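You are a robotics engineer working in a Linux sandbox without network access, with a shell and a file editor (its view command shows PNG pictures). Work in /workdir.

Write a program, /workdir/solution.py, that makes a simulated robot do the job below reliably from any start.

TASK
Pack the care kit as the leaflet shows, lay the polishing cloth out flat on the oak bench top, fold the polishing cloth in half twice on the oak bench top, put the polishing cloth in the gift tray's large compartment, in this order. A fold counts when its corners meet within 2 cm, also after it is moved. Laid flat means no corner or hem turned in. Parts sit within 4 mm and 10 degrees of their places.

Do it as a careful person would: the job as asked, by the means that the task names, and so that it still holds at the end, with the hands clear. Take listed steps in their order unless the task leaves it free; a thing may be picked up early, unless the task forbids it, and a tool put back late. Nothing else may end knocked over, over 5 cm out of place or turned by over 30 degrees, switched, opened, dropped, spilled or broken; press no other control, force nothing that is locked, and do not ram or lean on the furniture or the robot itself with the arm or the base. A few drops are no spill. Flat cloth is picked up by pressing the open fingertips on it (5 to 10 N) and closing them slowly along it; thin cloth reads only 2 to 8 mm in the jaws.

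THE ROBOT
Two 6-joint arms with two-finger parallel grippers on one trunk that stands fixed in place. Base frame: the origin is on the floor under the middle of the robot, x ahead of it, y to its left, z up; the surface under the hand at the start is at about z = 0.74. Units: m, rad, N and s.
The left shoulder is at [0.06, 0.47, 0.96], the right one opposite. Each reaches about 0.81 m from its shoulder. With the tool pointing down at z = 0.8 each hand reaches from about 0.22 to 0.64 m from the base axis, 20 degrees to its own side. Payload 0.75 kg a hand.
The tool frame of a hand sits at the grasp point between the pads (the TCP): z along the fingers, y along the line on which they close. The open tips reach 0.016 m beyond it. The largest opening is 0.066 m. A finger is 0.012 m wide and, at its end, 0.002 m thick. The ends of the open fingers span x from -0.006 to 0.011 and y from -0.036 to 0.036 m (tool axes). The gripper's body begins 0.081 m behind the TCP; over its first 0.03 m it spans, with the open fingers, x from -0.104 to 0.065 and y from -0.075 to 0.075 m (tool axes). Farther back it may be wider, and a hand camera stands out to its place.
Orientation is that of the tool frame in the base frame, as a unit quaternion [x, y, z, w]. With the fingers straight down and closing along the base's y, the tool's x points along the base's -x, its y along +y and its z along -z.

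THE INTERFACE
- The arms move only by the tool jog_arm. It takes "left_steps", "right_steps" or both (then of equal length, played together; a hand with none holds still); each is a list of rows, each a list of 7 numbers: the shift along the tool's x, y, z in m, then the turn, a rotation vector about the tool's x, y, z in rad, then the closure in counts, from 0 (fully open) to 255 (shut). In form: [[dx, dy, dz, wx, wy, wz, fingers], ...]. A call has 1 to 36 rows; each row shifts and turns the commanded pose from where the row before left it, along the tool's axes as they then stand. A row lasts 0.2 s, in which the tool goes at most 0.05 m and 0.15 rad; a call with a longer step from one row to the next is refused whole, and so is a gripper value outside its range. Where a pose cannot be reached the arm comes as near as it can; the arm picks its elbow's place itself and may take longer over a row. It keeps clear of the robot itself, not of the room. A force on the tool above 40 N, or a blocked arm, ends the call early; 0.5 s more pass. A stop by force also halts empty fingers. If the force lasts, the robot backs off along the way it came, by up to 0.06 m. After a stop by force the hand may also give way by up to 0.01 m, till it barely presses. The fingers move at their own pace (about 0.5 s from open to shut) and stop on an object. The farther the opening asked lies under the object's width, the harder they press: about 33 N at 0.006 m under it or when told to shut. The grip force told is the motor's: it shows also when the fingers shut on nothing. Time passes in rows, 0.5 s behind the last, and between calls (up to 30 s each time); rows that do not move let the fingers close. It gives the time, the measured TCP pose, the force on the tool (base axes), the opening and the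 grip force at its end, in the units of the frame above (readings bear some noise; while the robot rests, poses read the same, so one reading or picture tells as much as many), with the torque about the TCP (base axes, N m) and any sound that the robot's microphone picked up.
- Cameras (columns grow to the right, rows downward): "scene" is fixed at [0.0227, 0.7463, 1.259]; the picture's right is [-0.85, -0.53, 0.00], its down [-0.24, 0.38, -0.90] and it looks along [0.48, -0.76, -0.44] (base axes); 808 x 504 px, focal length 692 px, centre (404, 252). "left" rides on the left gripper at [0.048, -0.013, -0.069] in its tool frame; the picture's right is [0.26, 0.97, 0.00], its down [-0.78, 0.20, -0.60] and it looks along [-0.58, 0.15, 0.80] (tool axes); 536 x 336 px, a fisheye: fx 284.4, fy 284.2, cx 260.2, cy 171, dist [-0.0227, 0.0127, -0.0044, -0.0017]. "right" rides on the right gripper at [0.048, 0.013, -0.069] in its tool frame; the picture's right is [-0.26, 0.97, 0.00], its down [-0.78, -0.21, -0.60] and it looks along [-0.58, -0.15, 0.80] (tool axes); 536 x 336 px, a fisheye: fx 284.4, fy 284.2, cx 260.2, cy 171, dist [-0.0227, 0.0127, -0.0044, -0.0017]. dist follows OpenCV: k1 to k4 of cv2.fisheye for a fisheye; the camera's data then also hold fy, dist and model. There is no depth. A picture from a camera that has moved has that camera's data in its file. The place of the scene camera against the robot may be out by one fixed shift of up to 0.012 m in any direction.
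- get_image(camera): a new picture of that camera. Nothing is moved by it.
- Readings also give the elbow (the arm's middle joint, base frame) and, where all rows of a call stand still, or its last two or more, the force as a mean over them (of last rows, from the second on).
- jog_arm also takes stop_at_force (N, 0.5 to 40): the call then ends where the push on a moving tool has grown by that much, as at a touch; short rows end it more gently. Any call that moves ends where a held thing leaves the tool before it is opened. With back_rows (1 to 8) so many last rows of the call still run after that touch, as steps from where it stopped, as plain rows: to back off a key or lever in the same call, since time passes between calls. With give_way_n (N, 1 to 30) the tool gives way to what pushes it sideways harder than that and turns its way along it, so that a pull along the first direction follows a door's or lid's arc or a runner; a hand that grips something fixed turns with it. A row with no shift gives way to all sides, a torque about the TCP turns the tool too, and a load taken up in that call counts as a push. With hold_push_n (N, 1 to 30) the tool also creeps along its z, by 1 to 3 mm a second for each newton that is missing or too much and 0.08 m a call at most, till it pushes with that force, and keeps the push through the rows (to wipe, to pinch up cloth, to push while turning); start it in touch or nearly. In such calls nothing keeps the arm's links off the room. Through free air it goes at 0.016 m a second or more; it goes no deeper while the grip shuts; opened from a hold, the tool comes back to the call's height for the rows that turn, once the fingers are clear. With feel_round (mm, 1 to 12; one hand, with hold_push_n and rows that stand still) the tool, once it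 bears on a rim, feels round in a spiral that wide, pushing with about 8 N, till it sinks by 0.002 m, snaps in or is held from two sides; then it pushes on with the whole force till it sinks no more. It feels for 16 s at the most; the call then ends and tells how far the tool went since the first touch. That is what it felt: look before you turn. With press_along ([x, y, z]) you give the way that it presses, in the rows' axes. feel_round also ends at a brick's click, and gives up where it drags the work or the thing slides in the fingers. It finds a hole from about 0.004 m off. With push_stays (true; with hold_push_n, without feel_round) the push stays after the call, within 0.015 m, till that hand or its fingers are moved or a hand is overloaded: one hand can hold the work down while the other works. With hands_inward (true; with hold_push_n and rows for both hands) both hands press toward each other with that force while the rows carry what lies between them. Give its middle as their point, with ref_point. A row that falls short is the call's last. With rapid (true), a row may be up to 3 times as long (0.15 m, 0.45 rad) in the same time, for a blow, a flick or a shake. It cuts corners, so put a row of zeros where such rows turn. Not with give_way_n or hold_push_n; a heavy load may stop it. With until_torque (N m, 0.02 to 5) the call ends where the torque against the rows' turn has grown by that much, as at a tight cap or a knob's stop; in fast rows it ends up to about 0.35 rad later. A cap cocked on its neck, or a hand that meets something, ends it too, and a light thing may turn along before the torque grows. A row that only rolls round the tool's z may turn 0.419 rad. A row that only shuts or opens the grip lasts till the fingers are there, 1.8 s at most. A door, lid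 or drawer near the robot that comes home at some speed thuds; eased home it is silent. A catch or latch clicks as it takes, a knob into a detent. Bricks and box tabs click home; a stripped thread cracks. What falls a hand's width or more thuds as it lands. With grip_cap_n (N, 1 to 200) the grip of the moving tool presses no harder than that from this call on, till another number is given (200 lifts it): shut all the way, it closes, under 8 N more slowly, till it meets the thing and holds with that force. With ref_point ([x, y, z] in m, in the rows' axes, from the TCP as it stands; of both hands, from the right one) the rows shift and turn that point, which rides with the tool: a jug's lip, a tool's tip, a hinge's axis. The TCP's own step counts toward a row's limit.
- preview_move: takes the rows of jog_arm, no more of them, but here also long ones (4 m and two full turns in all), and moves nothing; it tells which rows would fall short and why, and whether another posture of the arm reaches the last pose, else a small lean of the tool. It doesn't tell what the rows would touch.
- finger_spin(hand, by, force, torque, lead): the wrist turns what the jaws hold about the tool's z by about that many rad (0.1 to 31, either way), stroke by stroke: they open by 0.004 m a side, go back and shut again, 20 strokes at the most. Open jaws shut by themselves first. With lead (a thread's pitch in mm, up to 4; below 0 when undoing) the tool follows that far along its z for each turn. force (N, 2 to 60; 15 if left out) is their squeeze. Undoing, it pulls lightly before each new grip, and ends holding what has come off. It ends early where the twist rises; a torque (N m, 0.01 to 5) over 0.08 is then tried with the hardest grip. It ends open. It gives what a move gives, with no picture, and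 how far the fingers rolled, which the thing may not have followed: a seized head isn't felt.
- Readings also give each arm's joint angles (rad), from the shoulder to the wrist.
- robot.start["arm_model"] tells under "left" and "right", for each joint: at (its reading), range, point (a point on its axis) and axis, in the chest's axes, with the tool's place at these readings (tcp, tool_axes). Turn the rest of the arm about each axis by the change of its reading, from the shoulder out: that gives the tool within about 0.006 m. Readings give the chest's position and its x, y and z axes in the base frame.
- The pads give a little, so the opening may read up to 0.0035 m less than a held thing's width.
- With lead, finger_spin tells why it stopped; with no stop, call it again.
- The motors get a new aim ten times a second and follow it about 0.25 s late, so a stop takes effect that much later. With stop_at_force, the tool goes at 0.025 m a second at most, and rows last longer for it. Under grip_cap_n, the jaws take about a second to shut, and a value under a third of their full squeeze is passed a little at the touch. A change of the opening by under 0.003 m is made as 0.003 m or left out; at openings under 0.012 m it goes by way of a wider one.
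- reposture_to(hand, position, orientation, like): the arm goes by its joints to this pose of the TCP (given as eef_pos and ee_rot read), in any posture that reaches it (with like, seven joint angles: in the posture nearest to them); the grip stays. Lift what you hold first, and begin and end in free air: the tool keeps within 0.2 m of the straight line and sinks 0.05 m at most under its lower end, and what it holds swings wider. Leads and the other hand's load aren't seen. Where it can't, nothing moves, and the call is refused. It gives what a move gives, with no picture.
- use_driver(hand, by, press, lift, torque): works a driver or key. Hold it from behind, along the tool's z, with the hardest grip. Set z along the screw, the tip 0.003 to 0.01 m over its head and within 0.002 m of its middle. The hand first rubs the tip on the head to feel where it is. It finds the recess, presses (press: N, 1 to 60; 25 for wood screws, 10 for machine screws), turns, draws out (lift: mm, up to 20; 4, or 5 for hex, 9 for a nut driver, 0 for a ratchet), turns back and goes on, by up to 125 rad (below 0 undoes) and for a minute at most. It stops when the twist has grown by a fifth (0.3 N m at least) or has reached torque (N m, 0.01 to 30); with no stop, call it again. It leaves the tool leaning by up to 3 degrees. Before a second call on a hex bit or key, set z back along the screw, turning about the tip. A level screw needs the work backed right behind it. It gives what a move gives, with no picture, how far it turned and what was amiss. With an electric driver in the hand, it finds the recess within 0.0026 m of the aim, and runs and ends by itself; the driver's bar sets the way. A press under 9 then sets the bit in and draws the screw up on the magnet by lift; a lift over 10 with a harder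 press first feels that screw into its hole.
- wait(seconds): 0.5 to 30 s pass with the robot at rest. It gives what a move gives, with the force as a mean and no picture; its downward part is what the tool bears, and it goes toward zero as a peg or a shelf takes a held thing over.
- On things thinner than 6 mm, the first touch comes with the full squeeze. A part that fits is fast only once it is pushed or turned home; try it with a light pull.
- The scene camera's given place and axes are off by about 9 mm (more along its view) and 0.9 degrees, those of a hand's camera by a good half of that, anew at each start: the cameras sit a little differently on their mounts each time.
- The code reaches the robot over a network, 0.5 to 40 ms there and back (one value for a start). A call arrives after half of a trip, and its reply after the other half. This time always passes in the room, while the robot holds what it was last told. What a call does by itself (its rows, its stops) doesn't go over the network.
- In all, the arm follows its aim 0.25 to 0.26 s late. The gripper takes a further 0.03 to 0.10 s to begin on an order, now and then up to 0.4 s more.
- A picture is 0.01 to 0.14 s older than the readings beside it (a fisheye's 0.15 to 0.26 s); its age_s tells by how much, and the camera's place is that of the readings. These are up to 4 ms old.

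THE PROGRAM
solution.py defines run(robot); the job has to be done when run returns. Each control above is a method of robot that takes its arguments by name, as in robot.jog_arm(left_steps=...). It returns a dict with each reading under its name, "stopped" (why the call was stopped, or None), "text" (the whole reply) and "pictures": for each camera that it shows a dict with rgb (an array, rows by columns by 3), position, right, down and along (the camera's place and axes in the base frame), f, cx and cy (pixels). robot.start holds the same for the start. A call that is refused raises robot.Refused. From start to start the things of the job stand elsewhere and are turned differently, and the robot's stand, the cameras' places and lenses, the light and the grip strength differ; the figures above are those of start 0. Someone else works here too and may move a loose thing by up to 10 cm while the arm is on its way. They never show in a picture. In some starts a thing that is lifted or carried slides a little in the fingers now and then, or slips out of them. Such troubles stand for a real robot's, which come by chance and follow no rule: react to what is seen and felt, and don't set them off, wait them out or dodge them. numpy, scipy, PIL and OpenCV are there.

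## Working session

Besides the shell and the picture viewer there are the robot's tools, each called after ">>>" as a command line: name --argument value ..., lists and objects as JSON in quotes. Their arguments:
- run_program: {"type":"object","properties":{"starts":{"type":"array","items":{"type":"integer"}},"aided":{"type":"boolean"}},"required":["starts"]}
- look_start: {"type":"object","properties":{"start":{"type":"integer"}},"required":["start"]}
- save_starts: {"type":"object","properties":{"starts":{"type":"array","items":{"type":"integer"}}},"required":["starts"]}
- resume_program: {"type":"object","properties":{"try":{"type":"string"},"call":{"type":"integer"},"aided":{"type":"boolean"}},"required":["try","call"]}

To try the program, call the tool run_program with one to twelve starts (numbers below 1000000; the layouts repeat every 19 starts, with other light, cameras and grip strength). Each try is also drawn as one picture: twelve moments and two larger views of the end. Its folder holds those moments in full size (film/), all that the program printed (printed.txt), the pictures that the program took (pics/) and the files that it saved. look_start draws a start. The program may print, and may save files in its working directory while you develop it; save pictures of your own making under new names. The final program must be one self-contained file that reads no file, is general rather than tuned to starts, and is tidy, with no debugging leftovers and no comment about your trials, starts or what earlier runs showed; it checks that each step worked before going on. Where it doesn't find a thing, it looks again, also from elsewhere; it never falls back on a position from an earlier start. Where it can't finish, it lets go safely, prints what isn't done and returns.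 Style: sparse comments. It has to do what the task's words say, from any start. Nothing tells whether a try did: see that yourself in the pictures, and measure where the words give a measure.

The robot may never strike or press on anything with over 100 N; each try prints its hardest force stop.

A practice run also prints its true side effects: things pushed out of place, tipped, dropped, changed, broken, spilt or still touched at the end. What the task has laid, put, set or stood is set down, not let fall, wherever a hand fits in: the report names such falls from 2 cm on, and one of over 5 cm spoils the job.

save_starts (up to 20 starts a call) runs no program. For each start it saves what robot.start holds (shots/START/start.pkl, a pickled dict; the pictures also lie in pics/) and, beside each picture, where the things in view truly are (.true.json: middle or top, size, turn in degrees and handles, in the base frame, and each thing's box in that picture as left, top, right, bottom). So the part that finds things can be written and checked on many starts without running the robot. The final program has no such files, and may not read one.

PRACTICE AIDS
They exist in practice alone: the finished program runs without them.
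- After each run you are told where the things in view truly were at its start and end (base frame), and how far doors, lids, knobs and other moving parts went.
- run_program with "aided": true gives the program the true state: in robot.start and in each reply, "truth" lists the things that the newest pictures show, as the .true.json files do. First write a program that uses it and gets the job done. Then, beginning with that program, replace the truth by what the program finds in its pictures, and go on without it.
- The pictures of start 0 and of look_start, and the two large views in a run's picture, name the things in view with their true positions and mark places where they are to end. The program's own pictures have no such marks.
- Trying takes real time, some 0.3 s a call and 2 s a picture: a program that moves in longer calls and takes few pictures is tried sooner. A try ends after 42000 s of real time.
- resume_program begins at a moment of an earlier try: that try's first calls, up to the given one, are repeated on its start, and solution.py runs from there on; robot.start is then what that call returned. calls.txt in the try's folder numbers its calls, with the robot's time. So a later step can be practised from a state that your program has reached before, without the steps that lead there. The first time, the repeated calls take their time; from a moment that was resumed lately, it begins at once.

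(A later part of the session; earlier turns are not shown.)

```bash
cd /workdir; wc -l src/*.py; ls dev | head -100
```

```text
   157 src/a_geom.py
   198 src/b_view.py
   168 src/c_arm.py
   157 src/d_rig.py
   197 src/e_tray.py
    79 src/f_survey.py
    94 src/g_bench.py
   178 src/h_parts.py
   318 src/i_packer.py
   158 src/k_outline.py
   420 src/l_folder.py
   147 src/m_folds.py
    63 src/n_job.py
  2334 total
__pycache__
a.py
acts.sh
b.py
ba1.py
ba2.py
c1.py
cache.py
collect.py
common.py
common_old.py
dry.py
e.py
ed.py
ev.py
f1.py
f2.py
folds.py
fv.py
g1.py
g2.py
h1.py
j1.py
k1.py
k2.py
k3.py
k4.py
kit.py
lag.py
lag2.py
lag3.py
last.py
lg.sh
m1.py
m2.py
m3.py
m4.py
m5.py
m6.py
mid.py
mk.py
o1.py
off.py
outl.py
p0.py
p1.py
p2.py
p3.py
p4.py
p5.py
p6.py
p7.py
par.sh
pk.sh
pl.sh
pp.py
pr.py
pv.py
reach.py
rec.py
s1.py
s2.py
s3.py
s4.py
s5.py
sees.py
show.py
smoke.py
stub.py
sum.sh
t1.py
t2.py
tracer.py
v1.py
v2.py
v3.py
w1.py
x.txt
x2.py
x3.py
x_b.py
x_c.py
x_cloth.py
x_d.py
x_flat.py
x_mid.py
x_n.py
x_pack.py
x_r.py
x_s.py
```

```bash
cd /workdir; cat src/l_folder.py
```

```text
class Hands:
    """The ways in which the hands take hold of cloth."""

    def __init__(self, rig):
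        self.rig = rig

    def stances(self, arm, places, yaws, opening, give=0.0, floor=0.0, twist=0.0):
        """Orientations, the best first, with which both fingertips can stand on the bench at the places."""
        options = [(0.5 * k + 1.5 * abs(turn) + abs(lean), yaw + turn, lean) for k, yaw in enumerate(yaws)
                   for turn in np.arange(-give, give + 0.01, 0.2) for lean in np.arange(-0.6, 0.91, 0.1)]
        for _, yaw, lean in sorted(options):
            R = downward(yaw, lean)
            poses = [tip_pose(place, floor + height, R @ rz(-k * twist)) for k, place in enumerate(places)
                     for height in (0.0, 0.03, 0.065)]
            joints = [arm.solve(*pose, 0.008) for pose in poses]
            if all(q is not None and q[4] > 0.12 for q in joints) and all(
                    self.rig.hand_gap(pose, opening, touch=("bench",)) > 0.007 for pose in poses):
                yield R

    def stance(self, *args, **options):
        for found in self.stances(*args, **options):
            return found
        raise Trouble("the hand has no room at the cloth")

    def side_by_side(self, holds, opening, give):
        """Brings both hands over their places, as upright and as near to their yaws as leaves room between them."""
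        def options(arm):
            place, yaw = holds[arm]
            return [(norm(rotvec(downward(yaw).T @ R) * (1, 1, 2)) ** 2, R, [arm.solve(*tip_pose(place, h, R)) for h in (0, 0.065)])
                    for R in self.stances(arm, [place], [yaw], opening, give)]
        first, second = holds
        for a, b in sorted(itertools.product(options(first), options(second)), key=lambda pair: pair[0][0] + pair[1][0]):
            if all(self.rig.apart(first, p, q) > 0.016 for p, q in itertools.product(a[2], b[2])):
                facing = {first: a[1], second: b[1]}
                self.rig.park(second)
                for arm, R in facing.items():
                    self.hover(arm, holds[arm][0], R, 0.05, alone=False)
                return facing
        raise Trouble("the hands have no room side by side")

    def hover(self, arm, place, R, opening=OPEN, floor=0.0, alone=True):
        self.rig.go(arm, arm.solve(*tip_pose(place, floor + 0.065, R)), opening, alone=alone, still=1)

    def touch(self, arm, place, R, opening, floor=0.0):
        self.rig.move({arm: [tip_pose(place, floor + h, R) for h in (0.05, 0.016)]}, 0.08, opening=opening, trust=1)
        self.rig.move({arm: [tip_pose(place, floor + 0.003, R)]}, 0.04, trust=0)

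    def recheck(self, arm, outline):
        if not outline.refresh(self.rig.look(arm)):
            raise Trouble("the cloth has moved")

    @staticmethod
    def rows(arm, steps):
        rows = [arm.row(q, opening) for pose, opening in steps for q in [arm.solve(*pose)] if q is not None]
        if not rows:
            raise Trouble("a pose is out of reach")
        return rows

    def press(self, arm, steps, force):
        """Runs steps of pose and opening while the fingertips bear on the bench."""
        self.rig.push(arm, self.rows(arm, steps), force)

    def gather(self, arm, drift=0 * UP, force=5):
        """Shuts the fingers along the bench, the one toward `drift` staying put."""
        (p, R), opening = arm.aim(), arm.opening
        widths = [opening] * 2 + list(np.linspace(opening, 0, 2 + round(opening / 0.0055))) + [0, 0]
        self.press(arm, [((p + drift * (opening - width) / 2, R), width) for width in widths], force)
        arm.opening = 0.0

    def pinch(self, arm, drift=0 * UP, force=5):
        """Gathers cloth between the fingers and tries the hold with a short lift."""
        self.gather(arm, drift, force)
        with contextlib.suppress(Stopped):
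            self.lift(arm, rise=0.018, still=2)
            return self.holds(arm)
        return False

    @staticmethod
    def holds(arm):
        return 0.0009 < arm.width < 0.025

    def let_go(self, *arms, opening=0.04, rise=0.07):
        self.rig.grip(arms, opening, 3)
        self.lift(*arms, rise=rise)

    def lift(self, *arms, rise=0.07, **options):
        poses = {arm: (arm.aim()[0] + rise * UP, arm.aim()[1]) for arm in arms}
        self.rig.move({arm: [(p, arm.leaning(p, R, 0.004))] for arm, (p, R) in poses.items()}, 0.12, **options)

    @staticmethod
    def over(arm, place, height, R):
        return tip_pose(place, height, arm.leaning(at(place, BENCH_Z + TIP + height), R))

    def take_hem(self, arm, outline, place, inward, R, least=0.022):
        """Pinches a hem with one finger on the cloth and one beside it; `place()` finds the spot in the outline."""
        def middle():
            return outline.hem(place(), -inward) + (bite - opening / 2) * inward
        R = rot(np.cross(inward, UP) * 0.03) @ R
        for bite in least + np.array([0, 0.002, 0.005, 0.009, 0.014]):
            opening = bite + 0.007
            self.recheck(arm, outline)
            self.touch(arm, middle(), R, opening)
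            if self.pinch(arm, inward):
                return
            self.let_go(arm, opening=0.02, rise=0.03)
            self.hover(arm, middle(), R, 0.05, alone=False)
        raise Trouble("the cloth's hem cannot be pinched")

    def smooth(self, arm, corner, way, floor=0.0):
        """Brushes out over a corner that stands up or is turned in, and presses it down."""
        start, end = corner - 0.06 * way, corner - 0.014 * way
        R = self.stance(arm, [start, end], [bearing(way) + k * math.pi / 2 for k in (0, 2, 1, 3)], 0.012, 0.4)
        self.hover(arm, start, R, 0.012)
        self.rig.move({arm: [tip_pose(start, floor + 0.018, R)]}, 0.08, trust=1)
        self.rig.move({arm: [tip_pose(start + t * (end - start), floor + h, R) for t, h in ((0.1, 0.007), (1, 0.005))]}, 0.05, trust=0)
        self.press(arm, [(tip_pose(end, floor + 0.002, R), 0.012)] * 4, 2)
        self.lift(arm)

    def drag(self, arm, start, end, twist=0.0):
        """Slides the cloth with the fingertips pressed on it."""
        yaw = bearing(start - arm.chain.shoulder) - twist / 2
        R = self.stance(arm, [start, end], [yaw, yaw + math.pi / 2, yaw - math.pi / 2], 0.012, 0.4, twist=twist)
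        self.hover(arm, start, R, 0.012)
        self.touch(arm, start, R, 0.012)
        shares = np.r_[0, np.linspace(0, 1, int(norm(end - start) / 0.012) + 3), 1]
        self.press(arm, [(tip_pose(start + t * (end - start), 0.003, R @ rz(-t * twist)), 0.012) for t in shares], 2)
        self.lift(arm)


class Spreader(Hands):
    """Takes the cloth from its basket and lays it out flat beside the tray."""
    AHEAD, PATIENCE = heading(0), 1200

    def __init__(self, rig, tray, bench, basket, side):
        super().__init__(rig)
        self.tray, self.basket, self.side, self.out = tray, basket, side, heading(side * math.pi / 2)
        self.main = rig.left if side > 0 else rig.right
        self.helper, self.wall, self.front = rig.other(self.main), side * bench.sides[side], bench.front
        self.origin = (max(bench.front, 0.24) + 0.008) * self.AHEAD + (tray.footprint() @ self.out[:2]).max() * self.out
        self.home = self.last_seen = self.spot(0.148, 0.172)
        self.tail, self.deadline = -self.AHEAD, None

    def spot(self, ahead, aside):
        """A place, measured from where the tray's side meets the bench's front edge."""
        return self.origin + ahead * self.AHEAD + aside * self.out

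    def views(self, place, distance=0.4, ways=((0.0, 0.1),)):
        """Pictures of a place, slanted in those of the given ways that the arm can manage."""
        arm, ray, views = self.main, unit([-0.42, 0.05 * self.side, 0.9]), []
        for toward, slant in ways:
            with contextlib.suppress(Trouble):
                q = viewpoint(self.rig, arm, at(place, BENCH_Z), distance, toward, slant, 0.4 * (toward - self.side), ray)
                self.rig.go(arm, q, OPEN, still=1)
                views.append(self.rig.look(arm))
        return views or sweep(self.rig, 0.32)

    def see(self, distance=0.4, z=BENCH_Z + 0.002):
        self.rig.park(self.helper)
        ways = (1.3, 0.45), (0, -0.1), (-1.3, 0.45)
        views = self.views(self.last_seen, distance, ways)
        outline = Outline(views, z)
        if outline.share < 0.04:
            outline = Outline(sweep(self.rig, 0.32), z)
            if outline.share >= 0.04:
                views = self.views(outline.centre, distance, ways)
                outline = Outline(views, z)
        for _ in range(3):
            if len(outline.hidden) > 10:
                views += self.views(outline.hidden[len(outline.hidden) // 2], distance)
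                outline = Outline(views, z)
        if outline.share < 0.04:
            raise Trouble("the cloth is nowhere to be seen")
        self.last_seen = outline.centre
        return outline

    def see_basket(self):
        near, facing = self.basket.place, self.basket.yaw
        basket = Basket.find(self.views(near, 0.4, ((1.0, 0.45), (-0.5, 0.2))), near, facing)
        if basket is None:
            views = sweep(self.rig, 0.38)
            for ahead, aside in itertools.product((0.2, 0.42), (0.2, 0.42)):
                basket = basket or Basket.find(views, self.spot(ahead, aside), facing)
        if basket is None:
            raise Trouble("the basket is nowhere to be seen")
        self.basket, self.rig.room["basket"] = basket, basket.solids()
        return basket

    def move_basket(self, goal):
        """Slides the basket by its near wall; turns it where there is room."""
        def hold(place, yaw):
            return self.over(arm, place - Basket.RIM.mean() * heading(yaw), 0.035, downward(yaw - self.side * math.pi / 2))
        arm = self.main
        for _ in range(5):
            basket = self.see_basket()
            if norm(basket.place - goal.place) < 0.015 and abs(basket.yaw - goal.yaw) < 0.12:
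                return
            p, R = hold(basket.place, basket.yaw)
            self.rig.go(arm, arm.solve(p - 0.06 * R[:, 2], R), 0.03)
            self.rig.move({arm: [(p, R)]}, 0.08)
            self.rig.grip([arm], 0.0, 4)
            if self.holds(arm):
                path = []
                for t in np.linspace(0, 1, 7)[1:]:
                    step = Basket(basket.place + t * (goal.place - basket.place), basket.yaw + t * (goal.yaw - basket.yaw))
                    excess = (step.footprint() @ self.out[:2]).max() + 0.012 - self.wall
                    path.append(hold(step.place - (t < 1) * max(0.0, excess) * self.out, step.yaw))
                with contextlib.suppress(Stopped):
                    self.rig.move({arm: path}, 0.08)
                yaw = bearing(-arm.pose()[1][:, 0]) + self.side * math.pi / 2
                self.basket = Basket(at(arm.tips(), 0) + Basket.RIM.mean() * heading(yaw), yaw)
                self.rig.room["basket"] = self.basket.solids()
            self.rig.grip([arm], 0.024, 3)
            self.lift(arm, rise=0.06)
        raise Trouble("the basket cannot be moved")

    def draw_out(self):
        """Pinches the cloth at the basket's wall and draws it over that wall, so that two corners trail behind."""
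        arm, leave = self.main, -self.out
        self.move_basket(Basket(self.spot(0.19, 0.49), 0.0))
        middle, R = self.basket.place - 0.02 * self.AHEAD, downward(bearing(leave), 0.4)
        for depth in (0.06, 0.05, 0.04):
            self.hover(arm, middle + depth * leave, R, 0.04, 0.03)
            self.touch(arm, middle + depth * leave, R, 0.04, 0.007)
            if self.pinch(arm):
                self.last_seen, self.tail = middle + 0.3 * leave, -leave
                path = (0.06, 0.1), (0.135, 0.11), (0.24, 0.065), (0.33, 0.03), (0.395, 0.02), (0.395, 0.012)
                self.rig.move({arm: [self.over(arm, middle + far * leave, height, R) for far, height in path]}, 0.1)
                self.let_go(arm, rise=0.09)
                return self.see_basket()
            self.let_go(arm)
        raise Trouble("the cloth cannot be pinched in the basket")

    def turn(self, outline, to, by):
        """Slides and turns the cloth under the open fingertips."""
        arm, yaw = self.main, bearing(outline.centre - self.main.chain.shoulder) - by / 2
        self.hover(arm, outline.centre, downward(yaw))
        self.touch(arm, outline.centre, downward(yaw), OPEN)
        count = int(max(abs(by) / 0.09, norm(to - outline.centre) / 0.012)) + 3
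        self.press(arm, [(tip_pose(outline.centre + t * (to - outline.centre), 0.003, downward(yaw + t * by)), OPEN)
                         for t in np.r_[0, np.linspace(0, 1, count), 1]], 3)
        self.lift(arm)
        self.last_seen, self.tail = to, rz(0.8 * by) @ self.tail

    def take_middle(self, place, floor):
        """Pinches the cloth with both fingers on it, at a place or as near to it as there is room."""
        arm, yaw = self.main, -self.side * math.pi / 2
        for step, way in itertools.product((0.0, 0.015, 0.03), np.arange(4) * math.pi / 2):
            for R in self.stances(arm, [place + step * heading(way)], [yaw, 0.0], 0.04, 0.8, floor):
                self.hover(arm, place + step * heading(way), R, 0.04, 0.03)
                self.touch(arm, place + step * heading(way), R, 0.04, floor + 0.002)
                if self.pinch(arm):
                    return
                raise Trouble("the cloth cannot be pinched")
        raise Trouble("the hand has no room at the cloth")

    def trail(self):
        """Lets the cloth hang from one hand and draws it out along the bench, away from the robot."""
        arm, start, end = self.main, self.spot(0.04, 0.12), self.spot(0.34, 0.22)
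        here, R = arm.tips(), downward(bearing(end - start) - self.side * math.pi / 2)
        self.rig.move({arm: [self.over(arm, here, 0.2, arm.aim()[1]), self.over(arm, here, 0.42, arm.upright())]}, 0.18)
        self.rig.follow({arm: [arm.solve(*self.over(arm, start, 0.4, R))]}, 0.15, still=3)
        self.rig.move({arm: [self.over(arm, start + (end - start) * share, height, R)
                             for share, height in ((0, 0.28), (0.75, 0.06), (1, 0.035), (1, 0.012))]}, 0.15)
        self.let_go(arm)
        self.last_seen, self.tail = end + 0.14 * unit(start - end), unit(start - end)

    def lay(self, width):
        """Lets the cloth hang between both hands and draws it onto the bench toward the robot."""
        a, b = (at(arm.tips(), 0) for arm in (self.helper, self.main))
        reach = max(x for x in np.arange(0, 0.33, 0.005) if norm(self.spot(x, 0.07) - at(self.helper.chain.shoulder, 0)) < 0.745)
        far, near = self.spot(reach, 0.07 + width / 2), self.spot(max(-0.025, reach - 0.3), 0.09 + width / 2)
        turn, up, down = wrap(bearing(self.out) - bearing(b - a)), {}, {}
        for arm, sign in ((self.helper, -1), (self.main, 1)):
            def pose(place, height, share=1.0, lean=0.0):
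                spin = np.clip(turn, arm.goal[5] - 2.4, arm.goal[5] + 2.4)
                R = rot(np.cross(UP, sign * unit(b - a)) * 0.2) @ arm.upright()
                return self.over(arm, place, height, ry(lean) @ rz(share * spin) @ blend(arm.aim()[1], R, min(1.0, 2 * share)))
            up[arm] = []
            for t in np.linspace(0, 1, 6):
                half = sign * (t * width + (1 - t) * max(norm(b - a), 0.16)) / 2 * heading(bearing(b - a) + t * turn)
                middle = a + unit(b - a) * max(norm(b - a), 0.16) / 2
                up[arm].append(pose((1 - t) * middle + t * (far - 0.1 * self.AHEAD) + half, min(0.32, 0.1 + 0.7 * t), t))
            up[arm].append(pose(far + half, 0.3))
            down[arm] = [pose(far + (near - far) * share + half, height, 1, 0.2 * lean) for share, height, lean in
                         ((0, 0.255, 0), (0.36, 0.15, 0), (0.72, 0.05, 0.7), (1, 0.03, 1), (1, 0.01, 1))]
        self.rig.move(up, 0.15, still=3)
        self.rig.move(down, 0.15)
        self.let_go(*down, opening=0.03)
        self.last_seen, self.tail = near + 0.12 * self.AHEAD, -self.AHEAD
        outline = self.see()
        self.tow(outline, outline.centre + (self.spot(0.36, 0) - outline.extreme(self.AHEAD)) @ self.AHEAD * self.AHEAD, -outline.yaw())

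    def tow(self, outline, to, by=0.0):
        """Slides the cloth's middle to a place, pulling where the cloth swings round by about the angle wanted."""
        way, length = unit(to - outline.centre), norm(to - outline.centre)
        arms = outline.inside(0.035) - outline.centre
        arms = arms[arms @ way > 0.45 * (arms @ way).max()]
        radii, before = np.linalg.norm(arms, axis=1), np.arctan2(np.cross(way, arms)[:, 2], arms @ way)
        turns = 2 * np.arctan(np.tan(before / 2) * np.exp(-length * radii / (radii ** 2 + 0.013 * outline.share))) - before
        best = np.argmin(np.abs(turns - by) - 1.5 * arms @ way)
        self.drag(self.main, outline.centre + arms[best], to + rz(turns[best]) @ arms[best], turns[best])
        self.last_seen, self.tail = to, rz(turns[best]) @ self.tail

    def clear_place(self, outline, to, by=0.0):
        """The nearest place for the cloth's middle that keeps it on the bench and off the tray when turned."""
        points = to + np.vstack([(outline.points - outline.centre) @ rz(t * by).T for t in (0.5, 0.75, 1)]) - self.origin
        return to + max(0.0, 0.002 - (points @ self.AHEAD).min()) * self.AHEAD + max(0.0, 0.02 - (points @ self.out).min()) * self.out

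    def unroll(self, outline):
        """Draws the cloth away from where it falls short, which rolls out what is tucked under it."""
        ahead, aside = outline.shortfall()[1] @ np.column_stack([self.AHEAD, self.out])
        legs = [self.spot(0.185 - 0.04 * np.sign(ahead), 0.41), self.home + 0.005 * self.AHEAD]
        if aside > 0:
            legs = [self.spot(0.185 + 0.03 * np.sign(ahead), 0.41), self.spot(0.195 - 0.03 * np.sign(ahead), 0.19)]
        self.tow(outline, legs[0], -outline.yaw())
        outline = self.see()
        self.tow(outline, self.clear_place(outline, legs[1], -outline.yaw()), -outline.yaw())

    def grips(self, outline):
        """The two corners, the helping hand's first, that most likely end one hem; None if there are no such."""
        def chance(pair):
            return pair[0].chance(self.tail) * pair[1].chance(self.tail) * (1 + outline.is_hem(*pair))
        pair = max((p for p in itertools.combinations(outline.corners, 2)
                    if 0.08 < norm(p[0].place - p[1].place) < 0.295 and chance(p) > 0.3), key=chance, default=None)
        return pair[::-1] if pair and np.cross(pair[0].spoke, pair[1].spoke)[2] * self.side > 0 else pair

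    def open_out(self, outline):
        """Hangs the cloth from the best hold that its outline offers, and lays it down again."""
        for k in range(8):
            pair = self.grips(outline)
            if pair is None:
                break
            first, second = pair
            self.tail = unit(first.spoke + second.spoke)
            ahead, aside = (first.place - self.origin) @ np.column_stack([self.AHEAD, self.out])
            by = wrap(bearing(self.out + 0.25 * self.AHEAD) - bearing(second.place - first.place))
            if 0.005 < ahead < 0.11 + 0.01 * k and 0.015 < aside < 0.085 + 0.01 * k and abs(by) < 0.45:
                return self.lay(self.take_pair(outline, first, second))
            by *= abs(by) > 0.35
            if outline.share > 0.62 and by:
                there = self.spot(0.19, 0.4 if (outline.centre - self.origin) @ self.out < 0.3 else 0.19)
                self.tow(outline, self.clear_place(outline, there, np.clip(by, -0.7, 0.7)), by)
            else:
                self.turn(outline, self.clear_place(outline, self.spot(0.05, 0.06) - rz(by) @ first.spoke, by), 1.1 * by)
            outline = self.see()
        place, inward = outline.straight_edge(sorted(outline.corners, key=lambda c: -c.chance(self.tail))[:2])
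        R = self.stance(self.main, [place + 0.012 * inward], [bearing(inward) + k * math.pi / 2 for k in (1, -1)], 0.04, 0.2)
        self.hover(self.main, place + 0.012 * inward, R, 0.05)
        self.take_hem(self.main, outline, lambda: place, inward, R, least=0.031)
        return self.trail()

    def take_pair(self, outline, first, second):
        """Takes a hem at both its corners; gives how far apart the hands may go."""
        width = np.clip(norm(second.place - first.place) + 0.015, 0.23, 0.268) if outline.is_hem(first, second) else 0.268
        grips, holds = {}, {}
        for arm, corner, other in ((self.helper, first, second), (self.main, second, first)):
            toward, inset = unit(other.place - corner.place), 0.02 if corner.angle > 1.25 else 0.028
            along = unit(max(corner.legs, key=lambda leg: leg @ toward) + 0.4 * toward)
            inward = np.cross(along, UP) * np.sign(np.cross(along, UP) @ sum(corner.legs))
            grips[arm] = functools.partial(outline.beside, corner, inset * along), inward
            holds[arm] = corner.place + inset * along + 0.008 * inward, bearing(along)
            width -= inset
        for arm, R in self.side_by_side(holds, 0.03, 0.4).items():
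            self.take_hem(arm, outline, *grips[arm], R)
        return width

    def spread(self):
        """Works the cloth until it lies flat, squarely in front of both hands."""
        parked, unrolled, smoothed, failures = Basket(self.spot(0.47, 0.45), 0.0), 0.0, 0, 0
        self.deadline = self.deadline or self.rig.clock + self.PATIENCE
        while self.rig.clock < self.deadline:
            outline = self.see()
            try:
                if outline.covers(self.basket.place) or outline.mask[outline.PLAN.fill(self.basket.footprint())].mean() > 0.5:
                    self.draw_out()
                elif failures % 3 == 2 or outline.mask[outline.PLAN.fill(self.basket.footprint())].mean() > 0.02:
                    self.take_middle((outline.extreme(heading(failures)) + outline.centre) / 2, 0.0)
                    self.trail()
                elif norm(self.basket.place - parked.place) > 0.05:
                    self.move_basket(parked)
                elif (outline.extreme(-self.AHEAD) - self.origin) @ self.AHEAD < -0.004:
                    self.tow(outline, self.clear_place(outline, self.home) + 0.015 * self.AHEAD)
                elif outline.share > 0.88 and outline.curled() and smoothed < 2 - outline.flat():
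                    smoothed += 1
                    for corner in outline.curled():
                        self.smooth(self.main, corner, unit(corner - outline.centre))
                elif outline.flat():
                    if norm(self.home - outline.centre - 0.12 * self.side * outline.yaw() * self.AHEAD) < 0.014 and abs(outline.yaw()) < 0.1:
                        return outline
                    if abs(outline.yaw()) > 0.3:
                        self.unroll(outline)
                    else:
                        (self.tow if norm(self.home - outline.centre) > 0.04 else self.turn)(outline, self.home, -outline.yaw())
                elif outline.share > max(0.65, unrolled + 0.02):
                    unrolled, smoothed = outline.share, min(smoothed, 1)
                    self.unroll(outline)
                else:
                    unrolled, smoothed = 0.0, 0
                    self.open_out(outline)
                failures = 0
            except Trouble:
                failures += 1
                self.recover()
        raise Trouble("the cloth does not lie flat")

    def recover(self):
        """Sets down whatever of the cloth the hands hold and raises them."""
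        for arm in (self.helper, self.main):
            with contextlib.suppress(Trouble):
                holders = [a for a in self.rig.arms if a.opening == 0 and self.holds(a)]
                if holders == [arm] and arm.tips()[2] > BENCH_Z + 0.025:
                    self.rig.park(self.rig.other(arm))
                    self.trail() if arm is self.main else self.rig.move(
                        {arm: [self.over(arm, self.spot(0.13, 0.09), height, arm.upright())
                               for height in (max(0.06, arm.tips()[2] - BENCH_Z - 0.05), 0.012)]}, 0.12)
            with contextlib.suppress(Trouble):
                if arm.opening == 0 or arm.tips()[2] < BENCH_Z + 0.05:
                    self.let_go(arm, opening=0.03)
```

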